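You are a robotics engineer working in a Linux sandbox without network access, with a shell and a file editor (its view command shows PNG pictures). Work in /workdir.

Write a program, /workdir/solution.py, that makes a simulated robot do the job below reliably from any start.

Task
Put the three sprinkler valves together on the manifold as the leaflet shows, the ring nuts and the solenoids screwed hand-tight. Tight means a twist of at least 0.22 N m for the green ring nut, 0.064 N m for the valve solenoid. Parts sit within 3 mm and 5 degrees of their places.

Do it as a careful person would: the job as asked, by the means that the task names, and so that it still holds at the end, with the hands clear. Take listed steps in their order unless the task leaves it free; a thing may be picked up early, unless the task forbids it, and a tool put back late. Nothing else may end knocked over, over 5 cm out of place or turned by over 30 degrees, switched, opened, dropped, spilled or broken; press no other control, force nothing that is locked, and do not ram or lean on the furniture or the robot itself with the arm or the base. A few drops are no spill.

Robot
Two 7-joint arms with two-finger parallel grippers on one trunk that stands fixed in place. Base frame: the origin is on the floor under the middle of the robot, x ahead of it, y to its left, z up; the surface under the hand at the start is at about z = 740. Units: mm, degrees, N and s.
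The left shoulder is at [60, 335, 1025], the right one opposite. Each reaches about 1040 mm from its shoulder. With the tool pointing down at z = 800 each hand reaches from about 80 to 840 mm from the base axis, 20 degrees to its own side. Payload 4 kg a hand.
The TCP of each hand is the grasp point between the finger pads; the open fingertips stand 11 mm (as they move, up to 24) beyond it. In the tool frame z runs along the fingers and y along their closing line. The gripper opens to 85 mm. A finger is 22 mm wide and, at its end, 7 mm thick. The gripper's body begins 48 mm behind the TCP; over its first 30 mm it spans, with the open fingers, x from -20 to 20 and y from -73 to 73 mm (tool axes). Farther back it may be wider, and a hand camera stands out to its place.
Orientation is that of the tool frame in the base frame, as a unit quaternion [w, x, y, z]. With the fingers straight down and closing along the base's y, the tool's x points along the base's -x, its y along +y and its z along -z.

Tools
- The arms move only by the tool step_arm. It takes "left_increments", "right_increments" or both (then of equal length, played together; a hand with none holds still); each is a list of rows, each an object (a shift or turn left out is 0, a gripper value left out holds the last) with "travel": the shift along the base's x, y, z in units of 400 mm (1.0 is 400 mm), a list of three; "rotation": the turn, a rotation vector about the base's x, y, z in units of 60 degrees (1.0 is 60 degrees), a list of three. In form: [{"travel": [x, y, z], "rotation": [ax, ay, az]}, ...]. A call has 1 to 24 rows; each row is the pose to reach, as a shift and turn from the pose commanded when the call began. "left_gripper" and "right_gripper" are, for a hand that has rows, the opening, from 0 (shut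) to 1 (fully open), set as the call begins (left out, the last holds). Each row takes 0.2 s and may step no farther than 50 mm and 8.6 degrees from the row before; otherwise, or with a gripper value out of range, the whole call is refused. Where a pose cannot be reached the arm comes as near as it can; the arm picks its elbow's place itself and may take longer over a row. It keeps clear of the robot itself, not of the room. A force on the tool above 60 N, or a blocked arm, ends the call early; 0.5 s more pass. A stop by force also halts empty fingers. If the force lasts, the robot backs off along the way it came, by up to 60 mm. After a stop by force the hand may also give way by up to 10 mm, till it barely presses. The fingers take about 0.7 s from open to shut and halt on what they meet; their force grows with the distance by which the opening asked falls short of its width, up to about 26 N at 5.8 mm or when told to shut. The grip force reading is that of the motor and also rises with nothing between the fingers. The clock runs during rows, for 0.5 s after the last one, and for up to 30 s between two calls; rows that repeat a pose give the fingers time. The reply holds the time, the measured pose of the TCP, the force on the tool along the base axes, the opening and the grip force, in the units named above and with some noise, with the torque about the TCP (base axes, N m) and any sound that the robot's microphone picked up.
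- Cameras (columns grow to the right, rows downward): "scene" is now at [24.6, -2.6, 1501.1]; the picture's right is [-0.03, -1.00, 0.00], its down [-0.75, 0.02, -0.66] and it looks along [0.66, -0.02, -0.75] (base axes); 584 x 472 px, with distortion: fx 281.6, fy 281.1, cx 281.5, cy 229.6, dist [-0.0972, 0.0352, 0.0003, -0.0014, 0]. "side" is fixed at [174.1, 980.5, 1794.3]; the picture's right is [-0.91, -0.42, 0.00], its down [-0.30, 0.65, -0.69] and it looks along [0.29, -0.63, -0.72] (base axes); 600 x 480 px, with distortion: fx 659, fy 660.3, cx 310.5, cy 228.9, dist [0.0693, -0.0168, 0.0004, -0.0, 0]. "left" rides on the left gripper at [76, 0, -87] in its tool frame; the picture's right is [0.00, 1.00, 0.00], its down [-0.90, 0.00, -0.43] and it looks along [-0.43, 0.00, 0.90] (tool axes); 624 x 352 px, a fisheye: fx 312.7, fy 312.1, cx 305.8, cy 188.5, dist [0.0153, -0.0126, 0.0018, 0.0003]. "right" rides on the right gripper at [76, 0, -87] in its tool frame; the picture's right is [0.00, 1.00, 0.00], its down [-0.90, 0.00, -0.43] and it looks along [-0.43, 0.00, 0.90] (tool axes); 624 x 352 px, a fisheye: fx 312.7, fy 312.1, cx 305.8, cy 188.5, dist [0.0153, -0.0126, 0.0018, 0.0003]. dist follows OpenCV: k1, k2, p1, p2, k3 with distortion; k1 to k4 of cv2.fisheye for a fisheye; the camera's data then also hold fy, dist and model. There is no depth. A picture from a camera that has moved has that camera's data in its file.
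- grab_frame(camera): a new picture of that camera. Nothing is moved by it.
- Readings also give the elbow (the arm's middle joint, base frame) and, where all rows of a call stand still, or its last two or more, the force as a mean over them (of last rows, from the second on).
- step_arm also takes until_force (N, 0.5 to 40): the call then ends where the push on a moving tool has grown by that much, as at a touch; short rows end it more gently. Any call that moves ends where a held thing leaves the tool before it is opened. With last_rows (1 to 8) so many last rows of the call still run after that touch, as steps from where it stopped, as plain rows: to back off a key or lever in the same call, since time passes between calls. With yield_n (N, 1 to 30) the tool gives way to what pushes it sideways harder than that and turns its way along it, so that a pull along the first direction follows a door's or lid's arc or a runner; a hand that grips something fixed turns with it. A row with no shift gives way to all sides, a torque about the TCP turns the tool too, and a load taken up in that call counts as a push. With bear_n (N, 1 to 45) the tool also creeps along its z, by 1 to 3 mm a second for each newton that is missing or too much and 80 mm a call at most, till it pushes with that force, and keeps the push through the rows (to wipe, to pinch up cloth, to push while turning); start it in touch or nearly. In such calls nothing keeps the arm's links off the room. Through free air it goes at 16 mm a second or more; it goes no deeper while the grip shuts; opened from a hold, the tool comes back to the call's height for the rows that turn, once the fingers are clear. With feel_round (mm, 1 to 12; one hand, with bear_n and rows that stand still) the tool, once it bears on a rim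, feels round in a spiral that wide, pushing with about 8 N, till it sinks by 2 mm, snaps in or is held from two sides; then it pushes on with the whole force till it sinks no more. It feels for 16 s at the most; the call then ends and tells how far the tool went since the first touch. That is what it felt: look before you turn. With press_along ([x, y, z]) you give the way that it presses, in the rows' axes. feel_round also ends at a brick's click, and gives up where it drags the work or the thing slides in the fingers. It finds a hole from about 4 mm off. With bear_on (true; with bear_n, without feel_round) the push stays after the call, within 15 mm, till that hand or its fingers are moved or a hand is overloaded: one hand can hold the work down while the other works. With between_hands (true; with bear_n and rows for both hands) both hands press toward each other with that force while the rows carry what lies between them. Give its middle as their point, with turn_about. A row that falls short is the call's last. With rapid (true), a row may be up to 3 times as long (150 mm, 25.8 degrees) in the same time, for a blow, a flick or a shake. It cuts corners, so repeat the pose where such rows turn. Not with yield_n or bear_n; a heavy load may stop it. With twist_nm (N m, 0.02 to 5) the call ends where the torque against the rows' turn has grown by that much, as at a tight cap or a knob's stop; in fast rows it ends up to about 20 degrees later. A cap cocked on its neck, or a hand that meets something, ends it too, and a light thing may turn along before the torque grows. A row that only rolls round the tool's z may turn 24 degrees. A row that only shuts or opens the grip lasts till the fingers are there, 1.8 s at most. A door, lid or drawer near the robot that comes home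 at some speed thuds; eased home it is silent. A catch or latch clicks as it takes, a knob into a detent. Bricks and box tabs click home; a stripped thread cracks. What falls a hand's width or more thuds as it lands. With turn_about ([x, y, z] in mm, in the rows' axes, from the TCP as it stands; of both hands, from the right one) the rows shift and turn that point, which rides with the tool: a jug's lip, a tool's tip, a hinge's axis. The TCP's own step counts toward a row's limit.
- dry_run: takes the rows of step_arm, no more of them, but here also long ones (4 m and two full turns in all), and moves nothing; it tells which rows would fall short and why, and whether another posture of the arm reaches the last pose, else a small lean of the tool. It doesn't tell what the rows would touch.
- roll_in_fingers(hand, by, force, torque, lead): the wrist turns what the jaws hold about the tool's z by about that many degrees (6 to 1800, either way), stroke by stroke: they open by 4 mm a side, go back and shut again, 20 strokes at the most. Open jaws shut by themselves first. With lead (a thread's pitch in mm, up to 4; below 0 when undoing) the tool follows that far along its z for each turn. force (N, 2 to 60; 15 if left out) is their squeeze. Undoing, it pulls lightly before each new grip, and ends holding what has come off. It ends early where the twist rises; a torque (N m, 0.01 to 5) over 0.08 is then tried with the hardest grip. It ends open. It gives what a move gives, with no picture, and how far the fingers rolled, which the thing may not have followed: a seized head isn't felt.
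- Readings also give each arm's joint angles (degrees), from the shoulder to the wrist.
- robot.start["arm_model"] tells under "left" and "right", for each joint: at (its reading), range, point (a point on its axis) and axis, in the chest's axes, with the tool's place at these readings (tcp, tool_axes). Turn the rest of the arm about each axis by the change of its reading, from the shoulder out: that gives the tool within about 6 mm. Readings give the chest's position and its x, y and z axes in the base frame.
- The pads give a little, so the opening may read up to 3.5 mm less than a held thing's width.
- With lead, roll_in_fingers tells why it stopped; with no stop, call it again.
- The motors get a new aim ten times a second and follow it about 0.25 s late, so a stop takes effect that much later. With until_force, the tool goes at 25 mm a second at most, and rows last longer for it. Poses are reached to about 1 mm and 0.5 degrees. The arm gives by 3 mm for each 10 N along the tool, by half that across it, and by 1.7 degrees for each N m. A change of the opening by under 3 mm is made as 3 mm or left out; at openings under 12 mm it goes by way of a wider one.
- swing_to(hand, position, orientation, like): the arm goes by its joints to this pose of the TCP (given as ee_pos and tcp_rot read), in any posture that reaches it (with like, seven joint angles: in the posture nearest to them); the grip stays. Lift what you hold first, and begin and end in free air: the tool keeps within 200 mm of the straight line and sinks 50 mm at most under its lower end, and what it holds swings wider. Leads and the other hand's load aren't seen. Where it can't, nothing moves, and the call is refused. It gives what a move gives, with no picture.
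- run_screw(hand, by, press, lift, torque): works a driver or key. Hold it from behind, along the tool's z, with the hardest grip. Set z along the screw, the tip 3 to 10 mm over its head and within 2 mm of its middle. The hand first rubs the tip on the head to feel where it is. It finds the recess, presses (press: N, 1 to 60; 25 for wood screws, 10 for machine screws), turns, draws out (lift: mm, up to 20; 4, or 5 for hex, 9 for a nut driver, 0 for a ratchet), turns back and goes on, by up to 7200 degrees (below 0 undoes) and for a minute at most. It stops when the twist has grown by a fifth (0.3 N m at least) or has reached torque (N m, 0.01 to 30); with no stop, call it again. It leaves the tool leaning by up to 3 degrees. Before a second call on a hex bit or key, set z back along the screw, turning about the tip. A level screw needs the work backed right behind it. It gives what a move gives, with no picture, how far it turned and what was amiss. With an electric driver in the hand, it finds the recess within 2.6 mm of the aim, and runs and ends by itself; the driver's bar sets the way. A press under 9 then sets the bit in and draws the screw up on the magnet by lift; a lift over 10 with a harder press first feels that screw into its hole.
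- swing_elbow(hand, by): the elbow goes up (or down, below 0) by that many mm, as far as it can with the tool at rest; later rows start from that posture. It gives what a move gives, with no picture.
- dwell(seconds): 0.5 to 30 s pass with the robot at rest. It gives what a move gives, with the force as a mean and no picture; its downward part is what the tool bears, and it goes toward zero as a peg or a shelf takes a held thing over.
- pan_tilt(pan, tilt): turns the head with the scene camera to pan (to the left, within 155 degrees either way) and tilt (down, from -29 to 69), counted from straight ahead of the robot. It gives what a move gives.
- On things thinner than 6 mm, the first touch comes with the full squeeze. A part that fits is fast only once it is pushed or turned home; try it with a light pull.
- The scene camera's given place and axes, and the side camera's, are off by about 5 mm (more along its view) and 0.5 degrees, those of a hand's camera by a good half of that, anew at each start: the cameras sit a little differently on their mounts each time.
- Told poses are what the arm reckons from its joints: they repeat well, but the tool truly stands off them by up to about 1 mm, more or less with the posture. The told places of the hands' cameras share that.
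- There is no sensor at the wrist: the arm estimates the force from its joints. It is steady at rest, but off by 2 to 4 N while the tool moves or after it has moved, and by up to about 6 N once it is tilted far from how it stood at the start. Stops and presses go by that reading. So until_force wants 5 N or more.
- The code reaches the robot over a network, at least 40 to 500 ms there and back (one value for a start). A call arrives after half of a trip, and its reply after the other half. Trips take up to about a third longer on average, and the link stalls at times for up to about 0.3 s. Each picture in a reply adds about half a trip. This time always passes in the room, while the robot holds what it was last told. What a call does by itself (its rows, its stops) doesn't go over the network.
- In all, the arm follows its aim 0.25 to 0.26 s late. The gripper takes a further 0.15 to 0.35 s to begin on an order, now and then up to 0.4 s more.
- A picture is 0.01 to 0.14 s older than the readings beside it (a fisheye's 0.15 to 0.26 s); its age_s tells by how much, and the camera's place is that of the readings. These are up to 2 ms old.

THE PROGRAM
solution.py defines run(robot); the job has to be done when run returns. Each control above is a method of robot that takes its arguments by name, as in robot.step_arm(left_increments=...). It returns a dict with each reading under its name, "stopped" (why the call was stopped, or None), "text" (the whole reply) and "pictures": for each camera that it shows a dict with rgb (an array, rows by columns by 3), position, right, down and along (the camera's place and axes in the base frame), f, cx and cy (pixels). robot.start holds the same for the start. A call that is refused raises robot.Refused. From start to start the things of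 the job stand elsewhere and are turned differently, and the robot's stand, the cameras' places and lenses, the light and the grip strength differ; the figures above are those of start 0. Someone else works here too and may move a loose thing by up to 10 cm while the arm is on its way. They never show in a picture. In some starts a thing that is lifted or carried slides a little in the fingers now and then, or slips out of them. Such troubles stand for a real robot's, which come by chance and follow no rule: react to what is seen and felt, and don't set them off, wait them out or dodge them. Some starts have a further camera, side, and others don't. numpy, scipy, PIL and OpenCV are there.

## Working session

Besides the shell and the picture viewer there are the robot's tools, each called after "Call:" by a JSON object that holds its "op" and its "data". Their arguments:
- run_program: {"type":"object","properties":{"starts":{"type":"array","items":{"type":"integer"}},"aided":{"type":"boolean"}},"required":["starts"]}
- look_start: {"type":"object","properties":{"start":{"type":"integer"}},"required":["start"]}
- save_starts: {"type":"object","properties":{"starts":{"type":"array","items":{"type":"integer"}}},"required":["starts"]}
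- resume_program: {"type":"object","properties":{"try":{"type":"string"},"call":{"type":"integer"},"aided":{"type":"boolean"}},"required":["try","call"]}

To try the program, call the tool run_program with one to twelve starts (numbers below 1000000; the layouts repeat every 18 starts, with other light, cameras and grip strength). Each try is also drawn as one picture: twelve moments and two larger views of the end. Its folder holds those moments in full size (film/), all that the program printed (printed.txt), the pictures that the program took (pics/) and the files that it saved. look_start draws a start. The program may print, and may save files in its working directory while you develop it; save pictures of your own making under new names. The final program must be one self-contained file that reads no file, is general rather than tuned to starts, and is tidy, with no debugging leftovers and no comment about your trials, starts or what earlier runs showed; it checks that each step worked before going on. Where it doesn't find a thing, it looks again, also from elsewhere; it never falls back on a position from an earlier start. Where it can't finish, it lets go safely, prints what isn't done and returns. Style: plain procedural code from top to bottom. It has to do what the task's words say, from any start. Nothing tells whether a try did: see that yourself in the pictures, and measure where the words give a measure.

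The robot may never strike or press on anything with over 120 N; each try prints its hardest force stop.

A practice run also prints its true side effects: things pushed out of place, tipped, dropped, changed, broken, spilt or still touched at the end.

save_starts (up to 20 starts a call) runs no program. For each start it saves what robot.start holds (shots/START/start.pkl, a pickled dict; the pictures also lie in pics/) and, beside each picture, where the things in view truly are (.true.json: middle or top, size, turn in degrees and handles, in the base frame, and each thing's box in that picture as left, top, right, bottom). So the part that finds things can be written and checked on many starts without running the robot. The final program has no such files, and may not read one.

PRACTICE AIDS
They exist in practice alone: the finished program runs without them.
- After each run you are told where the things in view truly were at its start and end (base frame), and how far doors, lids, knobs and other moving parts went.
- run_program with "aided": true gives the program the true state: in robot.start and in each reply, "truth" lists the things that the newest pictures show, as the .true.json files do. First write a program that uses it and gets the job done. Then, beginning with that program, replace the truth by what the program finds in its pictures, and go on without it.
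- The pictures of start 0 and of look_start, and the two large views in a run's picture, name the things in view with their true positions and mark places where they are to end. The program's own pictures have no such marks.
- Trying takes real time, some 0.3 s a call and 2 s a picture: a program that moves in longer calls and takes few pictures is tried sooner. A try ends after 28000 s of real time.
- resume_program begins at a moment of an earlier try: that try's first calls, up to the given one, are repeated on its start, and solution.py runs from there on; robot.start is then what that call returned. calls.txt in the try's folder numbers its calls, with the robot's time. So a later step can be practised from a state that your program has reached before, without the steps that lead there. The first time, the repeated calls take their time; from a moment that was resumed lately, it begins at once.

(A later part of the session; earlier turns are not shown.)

```bash
cd /workdir && cat src/c_edges.py src/d_arm.py
```

```text
# ---------------------------------------------------------------- fine measuring by edges

def rectangle(x, half_x, half_y, count):
    """Points and tangents along the sides of a level rectangle."""
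    along = np.linspace(-0.85, 0.85, count)[:, None]
    ex, ey = heading(0), heading(90)
    return ([(x * ex + along * half_x * ex + side * half_y * ey, ex) for side in (-1, 1)]
            + [(x * ex + along * half_y * ey + side * half_x * ex, ey) for side in (-1, 1)])


def edges(kind, eye):
    """The edges that show from 'eye', as points and tangents in the thing's own frame."""
    if kind == "holder":
        lines = rectangle(0, HOLDER_SIZE[0] / 2, HOLDER_SIZE[1] / 2, 30)
        for x in HOLES:
            lines += rectangle(x, HOLE_WIDTH / 2, HOLE_WIDTH / 2, 6)
    else:
        circles, lines = set(), []
        for bottom, top, outer, inner, _ in SHAPES[kind]:
            circles |= {(outer, bottom), (outer, top)} | ({(inner, top)} if inner else set())
            graze = np.degrees(np.arccos(min(1.0, outer / (np.hypot(eye[0], eye[1]) + 1e-9))))
            heights = (np.arange(bottom + 1, top - 0.9, 1.5) - length(kind) / 2)[:, None] * UP
            lines += [(outer * heading(bearing(eye) + side * graze) + heights, UP) for side in (-1, 1)]
        outward = np.array([heading(angle) for angle in np.arange(0, 360, 7.5)])
        lines += [(r * outward + (z - length(kind) / 2) * UP, np.cross(UP, outward)) for r, z in sorted(circles)]
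    points = np.vstack([line for line, _ in lines])
    tangents = np.vstack([np.broadcast_to(tangent, line.shape) for line, tangent in lines])
    if kind == "holder":
        return points, tangents
    shown = (ring_at(kind, points[:, None] + unit(eye - points)[:, None] * np.arange(0.7, 60, 0.7)[:, None]) < 0).all(1)
    return points[shown], tangents[shown]


def edges_in_view(view, kind, middle, frame):
    """A thing's edges that a picture shows: points in the thing's frame, their pixels and their normals."""
    points, tangents = edges(kind, (view["position"] - middle) @ frame)
    pixels = project(view, middle + points @ frame.T)
    along = unit(project(view, middle + (points + 0.1 * tangents) @ frame.T) - pixels)
    shown = in_sight(view, pixels)
    return points[shown], pixels[shown], along[shown, ::-1] * [1, -1]


def strongest_edges(view, pixels, normals, span):
    """The strongest edge along each normal within 'span' pixels, and whether there is one."""
    steps = np.arange(-span - 0.75, span + 0.76, 0.25)
    line = pixels[:, None] + steps[:, None] * normals[:, None]
    values = sum(sample(view["smooth"], line + k * normals[:, None, ::-1] * [1, -1]) for k in (-1, 0, 1)) / 3
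    slope = np.linalg.norm(values[:, 6:] - values[:, :-6], axis=2)
    peak, rows = np.clip(slope.argmax(1), 1, slope.shape[1] - 2), np.arange(len(pixels))
    before, top, after = slope[rows, peak - 1], slope[rows, peak], slope[rows, peak + 1]
    offset = steps[peak + 3] + 0.25 * np.clip(0.5 * (before - after) / (before - 2 * top + after - 1e-9), -1, 1)
    return pixels + offset[:, None] * normals, (top >= before) & (top >= after) & (top > 5)


def best_shift(view, kind, middle, frame, shifts):
    """The shift that lays a thing's edges best on the picture's, and how strong these are."""
    _, pixels, normals = edges_in_view(view, kind, middle, frame)
    if len(pixels) < 15:
        return np.zeros(3), 0.0
    moved = pixels + (project(view, middle + shifts) - project(view, middle))[:, None]
    ahead, behind = (np.log(sample(view["smooth"], moved + side * normals) + 20) for side in (1, -1))
    strength = np.minimum(np.linalg.norm(ahead - behind, axis=2), 0.35).mean(1)
    return shifts[strength.argmax()], strength.max()


def fit_edges(kind, views, place, start, spans):
    """Adjusts the values 'start' till the edges fit; place(values, view) gives the view, the thing's middle and its frame.

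    Gives the values and the share of the edges that were found where they belong.
    """
    values = np.array(start, float)
    for span in spans:
        pairs, expected = [], 0
        for view in views:
            seen, middle, frame = place(values, view)
            points, pixels, normals = edges_in_view(seen, kind, middle, frame)
            if len(points):
                pixels, found = strongest_edges(seen, pixels, normals, span)
                pairs.append((view, points[found], pixels[found], normals[found]))
                expected += len(points)
        if sum(len(pair[1]) for pair in pairs) < 15:
            return values, 0.0

        def misses(trial):
            out = [0.03 * (trial - start)]
            for view, points, pixels, normals in pairs:
                seen, middle, frame = place(trial, view)
                out.append(((project(seen, middle + points @ frame.T) - pixels) * normals).sum(1))
            return np.concatenate(out)

        result = least_squares(misses, values, loss="cauchy", f_scale=span / 4, max_nfev=15)
        values = result.x
    return values, np.sum(abs(result.fun[len(values):]) < 0.9) / expected


def measure(view, kind, middle, axis, within):
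    """Measures a round thing at a known height; gives its middle, its axis and the share of its edges found."""
    def place(values, seen):
        return seen, middle + [*values[:2], 0], turned(values[2]) @ frame

    frame = frame_along(axis, heading(45))
    shift, _ = best_shift(view, kind, middle, frame, grid(within, 0.5))
    values, share = fit_edges(kind, [view], place, [*shift[:2], 0], (2, 2, 1.5) if axis[2] > 0.99 else (4, 3, 2, 1.5))
    return middle + [*values[:2], 0], turned(values[2]) @ axis, share


def remounted(view, error):
    """The view from a camera that sits off its told place by error[:3] and is turned by error[3:], in its own axes."""
    return {**view, "position": view["position"] + error[:3] @ view["axes"],
            "axes": Rotation.from_rotvec(error[3:6], degrees=True).as_matrix() @ view["axes"]}


# ---------------------------------------------------------------- the hands and the room they need

def command(name, **arguments):
    world["reply"] = getattr(world["robot"], name)(**arguments)
    return world["reply"]


def reading(hand, name):
    return np.array(world["reply"][f"{hand}_{name}"], float)


def opening(hand):
    return float(world["reply"][f"{hand}_grip_width"])


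def other(hand):
    return "right" if hand == "left" else "left"


def tool(hand):
    """The measured place and frame of a hand."""
    return reading(hand, "ee_pos"), Rotation.from_quat(np.roll(reading(hand, "tcp_rot"), -1)).as_matrix()


def tool_frame(yaw, tilt):
    sin, cos = np.sin(np.radians(tilt)), np.cos(np.radians(tilt))
    return np.column_stack([-cos * heading(yaw) - sin * UP, heading(yaw + 90), sin * heading(yaw) - cos * UP])


def pose_of(hand):
    position, frame = tool(hand)
    yaw = bearing(frame[:, 1]) - 90
    return np.array([*position, yaw, np.degrees(np.arctan2(frame[:, 2] @ heading(yaw), -frame[2, 2]))])


def shifted(pose, shift):
    return pose + [*shift, 0, 0]


def facing(hand, place, roll):
    """The yaw at which the wrist has this roll over a place; its roll runs from 5 to 355."""
    return bearing(at_height(place, 0) - SHOULDER[hand]) + roll


def finger_tip(width):
    return np.interp(width, (0, 29, 45, 59, 74, 85), (24.3, 23.7, 22.0, 19.1, 15.0, 10.9))


@lru_cache(maxsize=None)
def hand_blocks(width):
    """The hand as blocks of points in the tool frame; the first six are the fingers."""
    tip, half = finger_tip(width), width / 2
    boxes = [((-11, half, tip - 38), (11, half + 7.5, tip), 4),
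             ((-14, half + 2, tip - 50), (14, half + 20, tip - 28), 7),
             ((-20, half + 4, -80), (20, 47 + 0.31 * width, tip - 45), 10),
             ((-42, 0, -140), (42, 45, -75), 15), ((60, 0, -120), (102, 17, -78), 12),
             ((-60, 0, -175), (80, 48, -135), 16), ((-50, 0, -340), (50, 50, -175), 25)]
    blocks = []
    for low, high, step in boxes:
        ticks = [np.linspace(a, b, int(np.ceil((b - a) / step)) + 1) for a, b in zip(low, high)]
        points = np.stack(np.meshgrid(*ticks), -1).reshape(-1, 3)
        blocks += [points, points * [1, -1, 1]]
    return blocks


def hand_points(width, held=None):
    """Points all over a hand and what it holds, in the tool frame."""
    load = [hull_points(held["kind"], held["at"], held["axis"])] if held else []
    return np.vstack(hand_blocks(int(round(width))) + load)


def arm_joints(hand, pose):
    """Where the shoulder, the elbow, the wrist and the TCP of an arm are, with its elbow up."""
    line = pose[:3] - WRIST * tool_frame(*pose[3:])[:, 2] - SHOULDER[hand]
    reach, side = np.linalg.norm(line), unit(np.cross(UP, line))
    along = (UPPER_ARM ** 2 - FOREARM ** 2 + reach ** 2) / (2 * reach)
    elbow = unit(line) * along + np.cross(unit(line), side) * np.sqrt(max(UPPER_ARM ** 2 - along ** 2, 0))
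    return np.array([SHOULDER[hand], SHOULDER[hand] + elbow, SHOULDER[hand] + line, pose[:3]])


def posture(hand, pose):
    """An arm with its elbow up: its reach, the twist, bend and roll of its wrist, and the elbow's height."""
    frame, (shoulder, elbow, wrist, _) = tool_frame(*pose[3:]), arm_joints(hand, pose)
    forearm, side = unit(wrist - elbow), unit(np.cross(UP, wrist - shoulder))
    hinge = unit(np.cross(forearm, frame[:, 2]))
    roll = np.degrees(np.arctan2(np.cross(frame[:, 1], hinge) @ frame[:, 2], hinge @ frame[:, 1])) % 360
    return np.linalg.norm(wrist - shoulder), angle_between(side, hinge), angle_between(forearm, frame[:, 2]), roll, elbow[2]


def resting_pose(hand):
    return np.array([*PARK[hand], facing(hand, PARK[hand], 180), 0])


@lru_cache(maxsize=None)
def rest_of_robot(hand):
    """Points along the trunk, and along the other arm at its rest."""
    joints = np.vstack([at_height(SHOULDER[other(hand)], TABLE), arm_joints(other(hand), resting_pose(other(hand)))])
    return np.vstack([np.linspace(joints[:-1], joints[1:], 12).reshape(-1, 3), np.linspace(TABLE * UP, 1550 * UP, 20)])


def clear_of_robot(hand, pose):
    joints = arm_joints(hand, pose)
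    links = np.linspace(joints[:-1], joints[1:], 9).reshape(-1, 1, 3)
    return np.sum((links - rest_of_robot(hand)) ** 2, axis=-1).min() > 130 ** 2


def pulled_in(hand, pose):
    """The pose, moved toward or away from the shoulder till the arm spans it."""
    line = pose[:3] - WRIST * tool_frame(*pose[3:])[:, 2] - SHOULDER[hand]
    limits = [np.sqrt(max(reach ** 2 - line[2] ** 2, 150 ** 2)) for reach in (REACH[0] + 1, REACH[1] - 1)]
    out = np.hypot(line[0], line[1])
    return shifted(pose, (np.clip(out, *limits) - out) * unit(at_height(line, 0)))


def can_reach(hand, pose):
    """Whether an arm reaches a pose, leaning into it from upright, with some room left in its joints."""
    if not (REACH[0] + 4 < posture(hand, pose)[0] < REACH[1] - 4 and clear_of_robot(hand, shifted(pose, 30 * UP))):
        return False
    for tilt in np.linspace(pose[4], 0, 1 + int(abs(pose[4]) / 15)):
        _, twist, bend, roll, _ = posture(hand, pulled_in(hand, np.array([*pose[:4], tilt])))
        if not (twist < 120 and 12 + twist / 8 < bend < 97 and 30 < roll < 330):
            return False
    return True


# ---------------------------------------------------------------- a map of heights

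def cell_of(points):
    cells = np.round((np.asarray(points)[..., :2] - MAP_CORNER) / MAP_CELL).astype(int)
    return tuple(np.moveaxis(np.clip(cells, 0, np.array(MAP_SIZE) - 1), -1, 0))


@lru_cache(maxsize=None)
def map_places():
    x, y = np.meshgrid(*[np.arange(size) * MAP_CELL for size in MAP_SIZE], indexing="ij")
    return np.dstack([x + MAP_CORNER[0], y + MAP_CORNER[1], np.full(MAP_SIZE, TABLE)])


def footprint(points):
    """The map's cells under a convex thing."""
    mask = np.zeros(MAP_SIZE, np.uint8)
    cv2.fillConvexPoly(mask, cv2.convexHull(np.column_stack(cell_of(points)[::-1]).astype(np.int32)), 1)
    return mask > 0


def grown(layer, margin):
    size = 2 * int(round(margin / MAP_CELL)) + 1
    return cv2.dilate(layer.astype(np.float32), cv2.getStructuringElement(cv2.MORPH_ELLIPSE, (size, size)))


def shrunk(layer, margin):
    return -grown(-layer.astype(np.float32), margin)


def on_fixture(name, x, y, z):
    """A point given in the frame of the manifold or the holder."""
    return at_height(world[name]["at"] + turned(world[name]["yaw"]) @ [x, y, 0], z)


def valve_place(valve, z):
    return on_fixture("manifold", (valve - 1) * VALVE_PITCH, 0, z)


def hole_place(hole):
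    """The middle of a solenoid that stands in a hole of the holder."""
    return on_fixture("holder", hole, 0, HOLDER_TOP - SHAPES["solenoid"][0][1] + length("solenoid") / 2)


def block(name, low, high, top):
    return np.array([on_fixture(name, x, y, z) for x in np.linspace(low[0], high[0], 5) for y in (low[1], high[1])
                     for z in (TABLE, top)])


def fixtures():
    """The manifold, with what is built on it, and the holder: as convex sets of points."""
    half = np.array(HOLDER_SIZE) / 2
    solids = [block("manifold", *BOARD), block("manifold", *PIPE), block("holder", -half, half, HOLDER_TOP)]
    for valve, count in enumerate(world["built"]):
        x = (valve - 1) * VALVE_PITCH
        solids.append(block("manifold", (x - 16, -55), (x + 16, 50), TABLE + 48))
        solids.append(np.array([valve_place(valve, TABLE + z) + 26 * heading(angle) for angle in range(0, 360, 20) for z in (0, 66)]))
        solids += [hull_points(kind, valve_place(valve, SEAT[kind] + length(kind) / 2), UP) for kind in STACK[:count]]
    return solids


def room_heights():
    """The heights of what is neither a part nor a fixture: the walls, the leaflet and odds and ends."""
    seen = grown(shrunk(world["bare"], 4), 4).astype(np.uint8)
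    _, label, stats, _ = cv2.connectedComponentsWithStats(seen, connectivity=4)
    seen = label == 1 + stats[1:, cv2.CC_STAT_AREA].argmax()
    rows, columns = (np.nonzero(count > 0.2 * count.max())[0] for count in (seen.sum(1), seen.sum(0)))
    top = np.zeros(MAP_SIZE, bool)
    top[rows[0]:rows[-1] + 1, columns[0]:columns[-1] + 1] = True
    unknown = grown(shrunk(top & ~seen, 8), 8).astype(np.uint8)
    heights = np.where(unknown, TABLE + 55, TABLE).astype(np.float32)
    count, label, stats, _ = cv2.connectedComponentsWithStats(unknown)
    for patch in (label == i for i in range(1, count) if stats[i, cv2.CC_STAT_AREA] * MAP_CELL ** 2 > 25000):
        front = shrunk(np.where(patch.any(0), patch.argmax(0), MAP_SIZE[0])[None], 40)
        behind = (np.arange(MAP_SIZE[0])[:, None] - front) * MAP_CELL
        heights[patch] = TABLE + np.minimum(275, 15 + 2.2 * behind[patch])
    heights[rows[-1] + int(16 / MAP_CELL):] = heights[:, :max(columns[0] - int(60 / MAP_CELL), 0)] = 2000
    return heights, top


def height_map(hand, without=None, berth=150):
    """The top of everything that a hand must keep clear of, the other hand at its rest included."""
    if "room" not in world:
        return np.full(MAP_SIZE, TABLE + 275, np.float32)
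    heights = world["room"].copy()
    loose = [hull_points(part["kind"], part["at"], part["axis"]) for part in world["parts"] if part is not without]
    column = np.array([PARK[other(hand)] + berth * heading(angle) + 500 * UP for angle in range(0, 360, 30)])
    for points in fixtures() + loose + [column]:
        np.maximum(heights, points[:, 2].max(), out=heights, where=footprint(points))
    return heights


def headroom(heights, points, pose):
    """How far a hand at this pose could still sink."""
    placed = pose[:3] + points @ tool_frame(*pose[3:]).T
    return np.min(placed[:, 2] - heights[cell_of(placed)])


# ---------------------------------------------------------------- moving

def between(start, end, step):
    """Poses along a straight line, the start left out."""
    change = end - start
    count = int(max(1, np.ceil(np.linalg.norm(change[:3]) / step), np.ceil(np.linalg.norm(change[3:]) / 7.5)))
    return [start + change * k / count for k in range(1, count + 1)]


def rows_for(hand, poses):
    position, frame = tool(hand)
    turns = [Rotation.from_matrix(tool_frame(*pose[3:]) @ frame.T).as_rotvec(degrees=True) for pose in poses]
    return [{"travel": ((pose[:3] - position) / 400).tolist(), "rotation": (turn / 60).tolist()}
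            for pose, turn in zip(poses, turns)]


def still_rows(count):
    return [{"travel": [0, 0, 0], "rotation": [0, 0, 0]}] * count


def step(hand, rows, **options):
    """One call of step_arm; notes when a held part has gone."""
    reply = command("step_arm", **{f"{hand}_increments": rows}, **options)
    held = world["held"]
    log("step", hand, len(rows), options, pose_of(hand), "w", opening(hand), "F", reading(hand, "wrist_force"), reply["stopped"] or "", notes())  #dbg
    if held and held["hand"] == hand and opening(hand) < held["width"] - 4:
        world["held"], world["lost"] = None, {**held, "place": tool(hand)[0]}
        raise RuntimeError(f"the {held['kind']} slipped out of the fingers")
    return reply


def set_grip(hand, width):
    step(hand, still_rows(4), **{f"{hand}_gripper": min(width / 85, 1.0)})


def slide(hand, goal, pace=12.0):
    """Goes straight to a pose nearby and settles there."""
    start = pose_of(hand)
    path = between(start, np.array([*goal[:3], start[3] + wrapped(goal[3] - start[3]), goal[4]]), pace)
    for first in range(0, len(path), 22):
        poses = path[first:first + 22]
        step(hand, rows_for(hand, poses + 2 * poses[-1:]))


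def feel(hand, goal, beyond=0.0):
    """Sinks gently to a pose, or that far beyond it, till it touches something; gives how far above the pose it ended."""
    for _ in range(2):
        start, end = shifted(goal, (tool(hand)[0][2] - goal[2]) * UP), shifted(goal, -beyond * UP)
        path = [start] + between(start, end, max(2.0, (start[2] - end[2]) / 20))
        stopped = step(hand, rows_for(hand, path + 2 * path[-1:]), until_force=7)["stopped"]
        if not stopped or tool(hand)[0][2] - goal[2] < 6:
            break
    return tool(hand)[0][2] - goal[2]


def lift(hand, height):
    slide(hand, pulled_in(hand, shifted(pose_of(hand), height * UP)), 8)


def raise_elbow(hand):
    if reading(hand, "elbow")[2] < posture(hand, pose_of(hand))[4] - (45 if hand == "left" else 20):
        log("elbow", hand, reading(hand, "elbow"), posture(hand, pose_of(hand))[4])  #dbg
        command("swing_elbow", hand=hand, by=300)


def sweep(hand, corners, level):
    """Poses on one level, in arcs about the shoulder from corner to corner."""
    ends, arc = [np.array([apart(pose, SHOULDER[hand]), facing(hand, pose, 0), *pose[3:]]) for pose in corners], []
    for start, end in zip(ends, ends[1:]):
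        change = end - start
        span = np.hypot(change[0], np.radians(change[1]) * max(start[0], end[0]))
        count = int(max(np.ceil(span / 25), np.ceil(np.linalg.norm(change[2:]) / 7.5)))
        arc += [start + change * k / count for k in range(count)]
    return [pulled_in(hand, np.array([*at_height(SHOULDER[hand] + out * heading(way), level), yaw, tilt]))
            for out, way, yaw, tilt in arc + ends[-1:]]


def straightened(pose, pivot=0.0):
    """The pose with its lean taken out, turned about a point that far behind the TCP."""
    return np.array([*at_height(pose[:3] - pivot * tool_frame(*pose[3:])[:, 2], pose[2]), pose[3], 0])


def joints_allow(hand, path):
    """Whether the wrist can follow a path that begins where the hand is."""
    reach, twist, bend, roll, _ = np.array([posture(hand, pose) for pose in path]).T
    actual = 180 + reading(hand, "joint angles")[6] * (-1 if hand == "left" else 1)
    roll = np.degrees(np.unwrap(np.radians(roll)))
    roll += 360 * np.round((actual - roll[0]) / 360)
    return (np.all((roll > min(15, roll[0] - 5)) & (roll < max(345, roll[0] + 5))) and np.all(twist < max(150, twist[0] + 5))
            and np.all((bend > min(8, bend[0] - 2)) & (bend < max(113, bend[0] + 2))))


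def routes(hand, goal, width):
    """The ways to a pose that are clear of everything: up, across on one level, and down; the shortest first."""
    start, held = pose_of(hand), world["held"]
    heights = grown(height_map(hand, berth=90), 16)
    points = hand_points(max(width, opening(hand)), held if held and held["hand"] == hand else None)
    turn = wrapped(goal[3] - start[3])
    ends = [np.array([*goal[:3], start[3] + turn + whole, goal[4]]) for whole in (0, -360 * np.sign(turn))]
    ways = [[start, end] for end in ends] + [[start, straightened(start, pivot), straightened(end, pivot), end]
                                             for pivot in (0, WRIST / 2, WRIST) for end in ends]
    low, high = sorted((start[2], goal[2]))
    for level in [*np.arange(high, 1130, 15), *np.arange(high - 40, low - 40, -40).clip(low)]:
        for corners in ways:
            across = sweep(hand, corners, level)
            if (all(headroom(heights, points, pose) > 12 and clear_of_robot(hand, pose) for pose in across[::-1])
                    and joints_allow(hand, [start] + across + corners[-1:])):
                path = between(start, across[0], 25) + across[:1]
                for pose in across[1:]:
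                    path += between(path[-1], pose, 40)
                yield path + across[-1:] + between(across[-1], corners[-1], 25)


def can_follow(hand, poses):
    """Asks the robot whether an arm can go along these poses."""
    some = poses[::-1][::len(poses) // 24 + 1][::-1]
    text = world["robot"].dry_run(**{f"{hand}_increments": rows_for(hand, some)})["text"]
    if "fall short" in text: log("DRY", text[text.index("(row"):][:150], len(some), reading(hand, "joint angles"), poses[-1], posture(hand, poses[-1]))  #dbg
    return "fall short" not in text


def plan_route(hand, goal, width):
    """The best route to a pose that the arm can follow, or None."""
    return next((path for path in islice(routes(hand, goal, width), 0, 24, 3) if can_follow(hand, path)), None)


def travel(hand, goal, width=None):
    """Takes a hand to a pose, clear of everything; it opens to 'width' as it sets off."""
    raise_elbow(hand)
    path = plan_route(hand, goal, width or 0)
    if path is None:
        raise RuntimeError(f"no clear way for the {hand} hand")
    options = {f"{hand}_gripper": min(width / 85, 1.0)} if width else {}
    while path:
        poses, path = path[:22], path[22:]
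        if not can_follow(hand, poses):
            raise RuntimeError(f"the {hand} arm cannot follow its way")
        reply = step(hand, rows_for(hand, poses + ([] if path else 2 * poses[-1:])), **options)
        if np.linalg.norm(tool(hand)[0] - poses[-1][:3]) > 8:
            raise RuntimeError(f"the {hand} hand did not arrive: {reply['stopped']}")
        raise_elbow(hand)


def park(hand):
    if apart(tool(hand)[0], PARK[hand]) > 10:
        travel(hand, resting_pose(hand), 85)
```

```bash
cd /workdir && cat src/e_look.py src/f_job.py
```

```text
# ---------------------------------------------------------------- looking

def look(hand):
    """A picture from a hand's camera, with its colours read and the fingers masked."""
    reply = world["robot"].grab_frame(camera=hand)
    world["truth"] = reply.get("truth")  #dbg
    picture = reply["pictures"][hand]
    view = {"rgb": np.asarray(picture["rgb"]), "position": np.array(picture["position"], float),
            "axes": np.array([picture["right"], picture["down"], picture["along"]], float), "dist": list(picture["dist"]),
            "focal": np.array([picture["f"], picture["fy"]]), "centre": np.array([picture["cx"], picture["cy"]])}
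    view = remounted(view, world["mount"].get(hand, np.zeros(6)))
    view["open"] = np.pad(np.ones(np.array(view["rgb"].shape[:2]) - 6, np.float32), 3)
    position, frame = tool(hand)
    for points in hand_blocks(round(opening(hand)))[:6]:
        hide(view, "open", position + points @ frame.T)
    if hand not in world["table colour"]:
        world["table colour"][hand] = table_colour(view["rgb"])
    read_colours(view, world["table colour"][hand])
    keep_view(hand, view)  #dbg
    return view


def mark_ground(view):
    """Masks the pixels in which the table top shows unless something lies on it."""
    rows, columns = np.indices(view["open"].shape)
    cells = cell_of(on_plane(view, np.dstack([columns, rows]), TABLE))
    view["ground"] = view["open"] * (grown(~world["top"], 6) == 0)[cells]
    for points in fixtures():
        hide(view, "ground", points)


def note_parts(view):
    """Brings the list of loose parts up to date with a picture; gives those that it shows."""
    def trust(part):
        return part["shown"] ** 4 / max(part["range"], 260)

    def gone(part):
        there = match_part(view, part["kind"], part["at"], part["axis"], grid(0, 1))
        return there["shown"] > 0.9 and there["bare"] > 0.85 and there["range"] < 1.2 * max(part["range"], 400)

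    view["ground"] = view["open"]
    holes = [match_part(view, "solenoid", hole_place(hole), UP, grid(3, 1)) for hole in HOLES]
    mark_ground(view)
    found = [part for part in find_parts(view) if world["room"][cell_of(part["at"])] < TABLE + 60]
    found += [part for part in holes if part["likeness"] > 0.3 and part["shown"] > 0.9 and part["range"] < 500]
    world["parts"] = [part for part in world["parts"] if not gone(part)]
    for part in found:
        near = [known for known in world["parts"] if apart(known["at"], part["at"]) < 26]
        if all(1.1 * trust(part) > trust(known) for known in near):
            world["parts"] = [known for known in world["parts"] if apart(known["at"], part["at"]) >= 26] + [part]
    return found


def note_table(views, covered):
    """Adds the bare table in these views, and what lies under the things in 'covered', to the map of the room."""
    for view in views:
        pixels = project(view, map_places())
        steep = unit(view["position"] - map_places())[..., 2] > 0.45
        world["bare"] |= steep & in_sight(view, pixels) & (sample(view["bare"], pixels) > 0.75)
    for points in covered:
        world["bare"] |= grown(footprint(points), 14) > 0
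    world["room"], world["top"] = room_heights()


def survey(round_number):
    """Looks over the whole table with both hands, from other angles in each round."""
    views, skew = [], (0, 35, -35)[round_number % 3]
    if "room" in world:
        park("left")
    stations = {"right": ((380, -220, 0), (620, -170, -22)),
                "left": ((400, 130, 0), (600, 130, -22), (620, 440, -22), (400, 470, 0))}
    for hand, places in stations.items():
        for x, y, tilt in places:
            travel(hand, np.array([x, y, 1060, facing(hand, (x, y), 180 + skew), tilt]), 85)
            views.append(look(hand))
        if hand == "right":
            park(hand)
    for name, turn in (("manifold", 360), ("holder", 180)):
        rough = find_fixture(views, name, (550, 100), 480, 4, range(0, turn, 4))
        best = find_fixture(views, name, rough["at"], 200, 2, rough["yaw"] + np.arange(-5, 5.1))
        log("fixture", name, rough, best)  #dbg
        if best["fit"] > 0.45:
            world[name] = best
        elif name not in world:
            raise RuntimeError(f"the {name} was not found")
    note_table(views, fixtures())
    for part in world["parts"]:
        part["range"] = 700.0
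    for view in views:
        note_parts(view)
    note_table([], [hull_points(part["kind"], part["at"], part["axis"]) for part in world["parts"]])
    log_parts()  #dbg


def overlook(hand, place, height, roll):
    """A clear pose from which a hand's camera has a place in the upper middle of its picture."""
    heights, points = grown(height_map(hand), 10), hand_points(opening(hand), world["held"])
    poses = [np.array([*(place + tool_frame(yaw, tilt) @ [0.27 * (back + 87) - 76, 0, -back]), yaw, tilt])
             for back in (height, height + 40) for yaw in (facing(hand, place, roll), facing(hand, place, 180))
             for tilt in (0, -10, 10, -20, 20, -30)]
    clear = [pose for pose in poses if headroom(heights, points, pose) > 10]
    if not clear:
        raise RuntimeError("no room to look")
    return next((pose for pose in clear if can_reach(hand, pose)), pulled_in(hand, clear[0]))


def look_around(hand, place):
    """Looks from high up for parts that have moved away from a place."""
    travel(hand, overlook(hand, at_height(place, TABLE), 270, 180), 85)
    note_parts(look(hand))
    log_parts()  #dbg


def measure_holder(views, error=None):
    """Measures the holder by its edges; given a first guess of it, also how the camera sits on its mount."""
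    def place(values, view):
        seen = view if error is None else remounted(view, values[3:])
        return seen, at_height(values, HOLDER_TOP), turned(values[2])

    start = [*world["holder"]["at"][:2], world["holder"]["yaw"], *([] if error is None else error)]
    values, share = fit_edges("holder", views, place, start, (12, 9, 6, 4, 3, 2, 2))
    log("holder", values, share)  #dbg
    if share < 0.45:
        raise RuntimeError("the holder is not where it was seen")
    world["holder"] = {"at": at_height(values, 0), "yaw": values[2]}
    return values[3:]


def calibrate(hand):
    """Finds how a hand's camera really sits, from pictures of the holder at several rolls of the wrist."""
    views, middle = [], on_fixture("holder", 0, 0, HOLDER_TOP)
    for roll, height in ((180, 220), (120, 120), (50, 170), (235, 130), (305, 170)):
        travel(hand, overlook(hand, middle, height, roll), 85)
        views.append(look(hand))
    world["holder"] = find_fixture(views, "holder", middle, 230, 2, world["holder"]["yaw"] + np.arange(-30, 30.1, 1.5))
    world["mount"][hand] = measure_holder(views, np.zeros(6))


def guide(valve):
    """What a valve shows to centre its next part on."""
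    return ("valve", "diaphragm", "valve", "bonnet", "bonnet", "solenoid")[world["built"][valve]]


def measure_on_valve(view, valve, kind, within):
    """Measures something seated in a valve; gives its middle, or None if it isn't there."""
    middle, _, share = measure(view, kind, valve_place(valve, SEAT[kind] + length(kind) / 2), UP, within)
    log("on valve", valve, kind, middle, middle - valve_place(valve, middle[2]), "share", share)  #dbg
    return middle if share > 0.3 else None


def locate_manifold(hand):
    """Measures where the manifold stands, from one picture of all of it."""
    roll = (world["manifold"]["yaw"] + 90 - facing(hand, valve_place(1, 0), 0) - 90) % 180 + 90
    travel(hand, overlook(hand, on_fixture("manifold", 0, 10, TABLE + 50), 210, roll))
    view = look(hand)
    rough = find_fixture([view], "manifold", world["manifold"]["at"], 280, 2, world["manifold"]["yaw"] + np.arange(-30, 30.1, 1.5))
    log("manifold", rough)  #dbg
    if rough["fit"] < 0.4:
        raise RuntimeError("the manifold is not where it was seen")
    world["manifold"] = rough
    found = {valve: measure_on_valve(view, valve, guide(valve), 8) for valve in range(3)}
    found = {valve: at_height(middle, 0) for valve, middle in found.items() if middle is not None}
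    if len(found) > 1:
        first, last = min(found), max(found)
        row = (found[last] - found[first]) / (last - first)
        if abs(np.linalg.norm(row) - VALVE_PITCH) < 2.5:
            world["manifold"] = {"at": found[first] + (1 - first) * row, "yaw": bearing(row)}


def measure_held(view):
    """Measures whether the held part has slid along the fingers, and hides it in the view."""
    held = world["held"]
    position, frame = tool(held["hand"])
    middle, axis = position + frame @ held["at"], frame @ held["axis"]
    slides = np.arange(-6, 6.1, 0.4)[:, None] * frame[:, 2]
    shift, _ = best_shift(view, held["kind"], middle, frame_along(axis, frame[:, 1]), slides)
    log("held", held["kind"], "shift", shift @ frame[:, 2], truth_held())  #dbg
    if np.linalg.norm(shift) > 1.9:
        held["at"] = held["at"] + shift @ frame
    hide(view, "open", hull_points(held["kind"], middle + shift, axis))


# ---------------------------------------------------------------- planning a grip

def standing(part):
    return part["axis"][2] > 0.99


def in_holder(part):
    return part["kind"] == "solenoid" and standing(part)


def grasp(part, yaw, tilt, offset=0, slack=20):
    """A way to take a part: the hand's pose, the width that it will hold, and the opening that it comes with."""
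    frame, (width, tips, _) = tool_frame(yaw, tilt), GRIP[part["kind"]]
    lean = abs(np.sin(np.radians(tilt)))
    if standing(part):
        point, overlap = part["at"] + (tips + 5 + 7 * lean - length(part["kind"]) / 2) * UP, 5
    elif abs(frame[:, 1] @ part["axis"]) > 0.7:
        point, overlap, width = part["at"], 7.7, length(part["kind"])
    else:
        point, overlap = part["at"] + 3.5 * part["axis"], 7.7 - 3 * lean
    position = point + offset * heading(yaw) - (finger_tip(width) - overlap) * frame[:, 2]
    return {"pose": np.array([*position, yaw, tilt]), "width": width, "opening": width + slack}


def margin_maps(heights):
    return [grown(heights, margin) for margin in (2, 6, 10, 16)]


def crowding(maps, points, pose):
    """0 where a hand has ample room, more as it has less, and infinite where it doesn't fit."""
    return (np.inf, 8, 3, 1, 0)[sum(headroom(heights, points, pose) > 0 for heights in maps)]


def awkwardness(hand, pose):
    """A small cost for a wrist that is rolled far from its middle or from where it is."""
    roll, now = posture(hand, pose)[3], posture(hand, pose_of(hand))[3]
    return (abs(roll - 180) / 150) ** 3 + abs(roll - now) / 300


def grasp_options(part, useful):
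    """Grips as (cost, yaw, tilt, offset): those that bring a part on, or those that only serve to shift it."""
    if standing(part):
        tilts = (0,) if useful else (0, -12, 12, -22, 22, -32)
        return [(abs(tilt) / 8, yaw, tilt, 0) for tilt in tilts for yaw in range(0, 360, 15)]
    stub = bearing(-part["axis"])
    if useful:
        return [(0, stub, 25, 0), (0.3, stub, 33, 0), (1, stub, 40, 0), (0.5, stub + 180, -45, 0), (0.5, stub + 180, -38, 0)]
    across = [(abs(tilt) / 12 + abs(offset) / 4, stub + turn, tilt, offset * np.cos(np.radians(turn)))
              for turn in (0, 180) for tilt in (0, -15, 15, -30, 28, -42) for offset in (0, -9, 7, 14)]
    return across + [(2 + abs(tilt) / 8, stub + turn, tilt, offset)
                     for turn in (90, 270) for tilt in (0, -20, 20) for offset in (0, -4, 4)]


def grasps(hand, part, maps, useful):
    """The grips on a part that a hand can reach and has room for, each with its cost, the best first."""
    ways = []
    for cost, yaw, tilt, offset in grasp_options(part, useful):
        pose = grasp(part, yaw, tilt, offset)["pose"]
        if can_reach(hand, pose):
            failures = [failed for side, failed in world["failed"] if side == hand and apart(failed, pose) < 40]
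            cost += awkwardness(hand, pose) + sum(3 + 6 * (abs(wrapped(failed[3:] - pose[3:])).max() < 20) for failed in failures)
            for extra, slack in ((0, 20), (1, 13), (3, 7)):
                way = grasp(part, yaw, tilt, offset, slack)
                ways.append({**way, "cost": cost + extra + crowding(maps, hand_points(way["opening"]), pose)})
    return sorted((way for way in ways if np.isfinite(way["cost"])), key=lambda way: way["cost"])


def gripped(part, pose):
    """How a part lies in a hand that shuts on it in this pose."""
    frame = tool_frame(*pose[3:])
    axis = part["axis"] @ frame
    return {"kind": part["kind"], "at": (part["at"] - pose[:3]) @ frame * [1, 0, 1], "tilt": pose[4],
            "axis": unit(axis * ([0, 1, 0] if abs(axis[1]) > 0.7 else [1, 0, 1]))}


def holding_pose(held, middle, yaw, tilt=None):
    """The pose that has a held part's middle at a place; with no tilt given, the part is upright there."""
    tilt = np.degrees(np.arctan2(-held["axis"][0], -held["axis"][2])) if tilt is None else tilt
    return np.array([*(middle - tool_frame(yaw, tilt) @ held["at"]), yaw, tilt])


def holder_ways(hand, held, maps):
    """The ways to stand a solenoid in a free hole that the worker can reach, as (cost, hole, yaw), the best first."""
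    ways = []
    for hole in HOLES:
        part = {"kind": "solenoid", "at": hole_place(hole), "axis": UP}
        if all(apart(known["at"], part["at"]) > 25 for known in world["parts"]) and grasps(world["worker"], part, maps, True):
            for yaw in range(0, 360, 10):
                pose = holding_pose(held, part["at"], yaw)
                if can_reach(hand, pose) and can_reach(hand, shifted(pose, 35 * UP)):
                    _, twist, bend, roll, _ = posture(hand, pose)
                    strain = twist / 90 + abs(bend - 60) / 40 + (abs(roll - 180) / 130) ** 3
                    ways.append((crowding(maps, hand_points(GRIP["solenoid"][2]), shifted(pose, -3 * UP)) + strain, hole, yaw))
    return [way for way in sorted(ways) if np.isfinite(way[0])]


def holder_costs(maps):
    """For each hand and lean of its grip on a lying solenoid: how much harder than the easiest it is to stand it up."""
    part, costs = {"kind": "solenoid", "at": np.zeros(3), "axis": heading(0)}, {}
    for hand in SHOULDER:
        for _, yaw, tilt, _ in grasp_options(part, True):
            ways = holder_ways(hand, gripped(part, grasp(part, yaw, tilt)["pose"]), maps[hand])
            costs[hand, tilt] = ways[0][0] if ways else np.inf
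    return {key: cost - min(*costs.values(), 20) for key, cost in costs.items()}


def useful_grasps(hand, part, maps, onward):
    """The grips that bring a part to its valve, or a lying solenoid into the holder, the best first."""
    if standing(part):
        return grasps(hand, part, maps, True) if hand == world["worker"] else []
    ways = [{**way, "cost": way["cost"] + onward[hand, way["pose"][4]]} for way in grasps(hand, part, maps, True)]
    return sorted((way for way in ways if np.isfinite(way["cost"])), key=lambda way: way["cost"])


def plans(part, hands):
    """The ways for these hands to take a part, each marked with whether it brings the part on, the best first."""
    ways, maps = [], {hand: margin_maps(height_map(hand, part)) for hand in SHOULDER}
    onward = None if standing(part) else holder_costs(maps)
    for hand in hands:
        extra = 20 * max(0.0, 0.45 - part["likeness"]) - 20 * in_holder(part) + (hand != world["worker"])
        for useful, found in ((True, useful_grasps(hand, part, maps[hand], onward)), (False, grasps(hand, part, maps[hand], False))):
            ways += [{**way, "cost": way["cost"] + extra + 12 * (not useful), "hand": hand, "part": part, "useful": useful}
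                     for way in found[:1]]
    return sorted(ways, key=lambda way: way["cost"])


def choose(kind):
    """The easiest way to take a part of this kind, or None."""
    ways = [way for part in world["parts"] if part["kind"] == kind for way in plans(part, SHOULDER)]
    return min(ways, key=lambda way: way["cost"], default=None)


# ---------------------------------------------------------------- taking and setting down

def forget(part):
    world["parts"] = [known for known in world["parts"] if known is not part]


def find_again(view, part):
    """The part, freshly measured in a close picture; None if it has gone from its place."""
    near = [found for found in note_parts(view) if found["kind"] == part["kind"] and apart(found["at"], part["at"]) < 26]
    if not near:
        return None
    part = near[0]
    middle, axis, share = measure(view, part["kind"], part["at"], part["axis"], 4 if in_holder(part) else 2.5)
    log("measured", part["kind"], middle, "coarse", part["at"] - middle, bearing(axis), "share", share, "like", part["likeness"], truth_near(part["kind"], middle))  #dbg
    if share > 0.25:
        part.update({"at": middle, "axis": axis})
    return part


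def take(way):
    """Looks closely at a part and takes it; tells whether the grip is one that brings it on."""
    hand, kind, failed = way["hand"], way["part"]["kind"], world["failed"]
    world["failed"] = failed + [(hand, way["pose"])]
    travel(hand, overlook(hand, way["part"]["at"], 85, posture(hand, straightened(way["pose"]))[3]), way["opening"])
    world["failed"] = failed
    part = find_again(look(hand), way["part"])
    if part is None:
        forget(way["part"])
        look_around(hand, way["part"]["at"])
        raise RuntimeError(f"the {kind} is not where it was seen")
    ways = plans(part, [hand])
    if not ways:
        raise RuntimeError(f"no room for the fingers at the {kind}")
    way = ways[0]
    log("GRASP", kind, hand, way["pose"], way["useful"], "cost", way["cost"], "opening", way["opening"])  #dbg
    world["failed"] = failed + [(hand, way["pose"])]
    travel(hand, pulled_in(hand, shifted(way["pose"], 42 * UP)), way["opening"])
    if feel(hand, way["pose"]) > 2.5:
        lift(hand, 30)
        raise RuntimeError(f"the fingers met something on their way to the {kind}")
    set_grip(hand, 0)
    if abs(opening(hand) - way["width"]) > 2.5:
        set_grip(hand, way["opening"])
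        lift(hand, 30)
        raise RuntimeError(f"the fingers missed the {kind}")
    forget(part)
    world["failed"] = failed
    world["held"] = {**gripped(part, pose_of(hand)), "hand": hand, "width": opening(hand), "height": part["at"][2],
                     "from holder": in_holder(part), "slid": 0.0}
    lift(hand, 30)
    return way["useful"]


def let_go(width):
    """Opens the hand and lifts it clear; gives the part as it was left."""
    held, world["held"] = world["held"], None
    position, frame = tool(held["hand"])
    set_grip(held["hand"], width)
    lift(held["hand"], 30)
    return {"kind": held["kind"], "at": position + frame @ held["at"], "axis": frame @ held["axis"], "likeness": 1.0,
            "shown": 1.0, "range": 400.0}


def free_spots(hand, kind):
    """Places on the table with room for a part, the roomy and near ones first."""
    clear = (world["top"] & (height_map(hand) <= TABLE)).astype(np.uint8)
    room, spots = cv2.distanceTransform(clear, cv2.DIST_L2, 5)[::12, ::12] * MAP_CELL, map_places()[::12, ::12]
    cost = np.linalg.norm(spots - tool(hand)[0], axis=-1) - 5 * np.minimum(room, 90)
    free = room > radius(kind) + 22
    return spots[free][np.argsort(cost[free])]


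def set_down():
    """Sets the held part, as it lay, on a free spot of the table from which it can be brought on."""
    held = world["held"]
    hand, kind = held["hand"], held["kind"]
    maps, points = {side: margin_maps(height_map(side)) for side in SHOULDER}, hand_points(held["width"] + 16)
    onward = holder_costs(maps) if kind == "solenoid" else None
    for spot in free_spots(hand, kind):
        middle = at_height(spot, held["height"])
        poses = [holding_pose(held, middle, yaw, held["tilt"]) for yaw in range(0, 360, 30)]
        poses = [pose for pose in poses if can_reach(hand, pose) and crowding(maps[hand], points, pose) == 0]
        for pose in sorted(poses, key=lambda pose: awkwardness(hand, pose))[:None if onward else 1]:
            part = {"kind": kind, "at": middle, "axis": tool_frame(*pose[3:]) @ held["axis"]}
            above = pulled_in(hand, shifted(pose, 20 * UP))
            easy = any(way["cost"] < 2 for side in SHOULDER for way in useful_grasps(side, part, maps[side], onward))
            if easy and plan_route(hand, above, 0):
                travel(hand, above)
                feel(hand, pose, 7)
                world["parts"].append({**let_go(held["width"] + 16), **part})
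                return
    raise RuntimeError(f"no free spot for the {kind}")


def lower_into(middle, yaw, entry):
    """Lowers the held part upright to a place from 'entry' above it; tells whether it came to rest there."""
    hand, pose = world["held"]["hand"], holding_pose(world["held"], middle, yaw)
    slide(hand, shifted(pose, (entry + 13) * UP))
    slide(hand, shifted(pose, (entry + 4) * UP), 3)
    short = feel(hand, pose, 9)
    log("lowered", middle, "short", short, "lateral", (tool(hand)[0] - pose[:3])[:2])  #dbg
    if not -7.5 < short < 2.2:
        slide(hand, shifted(pose, (entry + 13) * UP), 6)
    return -7.5 < short < 2.2


def nudges():
    """Where to aim beside a measured hole, go by go."""
    return [np.zeros(3)] * 2 + [1.1 * heading(angle) for angle in (0, 180, 90, 270)]


def stand_in_holder():
    """Stands the held solenoid in the holder, so that it can be taken from above."""
    held = world["held"]
    hand = held["hand"]
    for _, hole, yaw in holder_ways(hand, held, margin_maps(height_map(hand)))[:12]:
        if plan_route(hand, holding_pose(held, hole_place(hole) + 35 * UP, yaw), 0):
            break
    else:
        raise RuntimeError("no way to stand the solenoid in the holder")
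    log("holder way", hand, hole, yaw, held["tilt"], posture(hand, holding_pose(held, hole_place(hole), yaw)))  #dbg
    for nudge in nudges():
        travel(hand, holding_pose(held, hole_place(hole) + 35 * UP, yaw))
        view = look(hand)
        measure_held(view)
        measure_holder([view])
        if lower_into(hole_place(hole) + 1.5 * nudge, yaw, SHAPES["solenoid"][0][1]):
            world["parts"].append({**let_go(GRIP["solenoid"][2]), "at": hole_place(hole), "axis": UP})
            return
    raise RuntimeError("the solenoid does not go into the holder")


def make_ready(hand):
    """Gets the other hand out of the way, and this one's camera measured."""
    park(other(hand))
    if hand not in world["mount"]:
        calibrate(hand)


def fetch(kind):
    """Gets a part of this kind upright into the worker's hand."""
    for _ in range(5):
        way = choose(kind)
        if way is None:
            world["surveys"] += 1
            survey(world["surveys"])
            way = choose(kind)
        if way is None:
            raise RuntimeError(f"no {kind} within reach")
        log("CHOICE", kind, way["part"]["at"], way["hand"], way["pose"], way["useful"], way["cost"])  #dbg
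        make_ready(way["hand"])
        if not take(way):
            set_down()
        elif standing(way["part"]):
            return
        else:
            stand_in_holder()
    raise RuntimeError(f"the {kind} could not be brought to hand")
```

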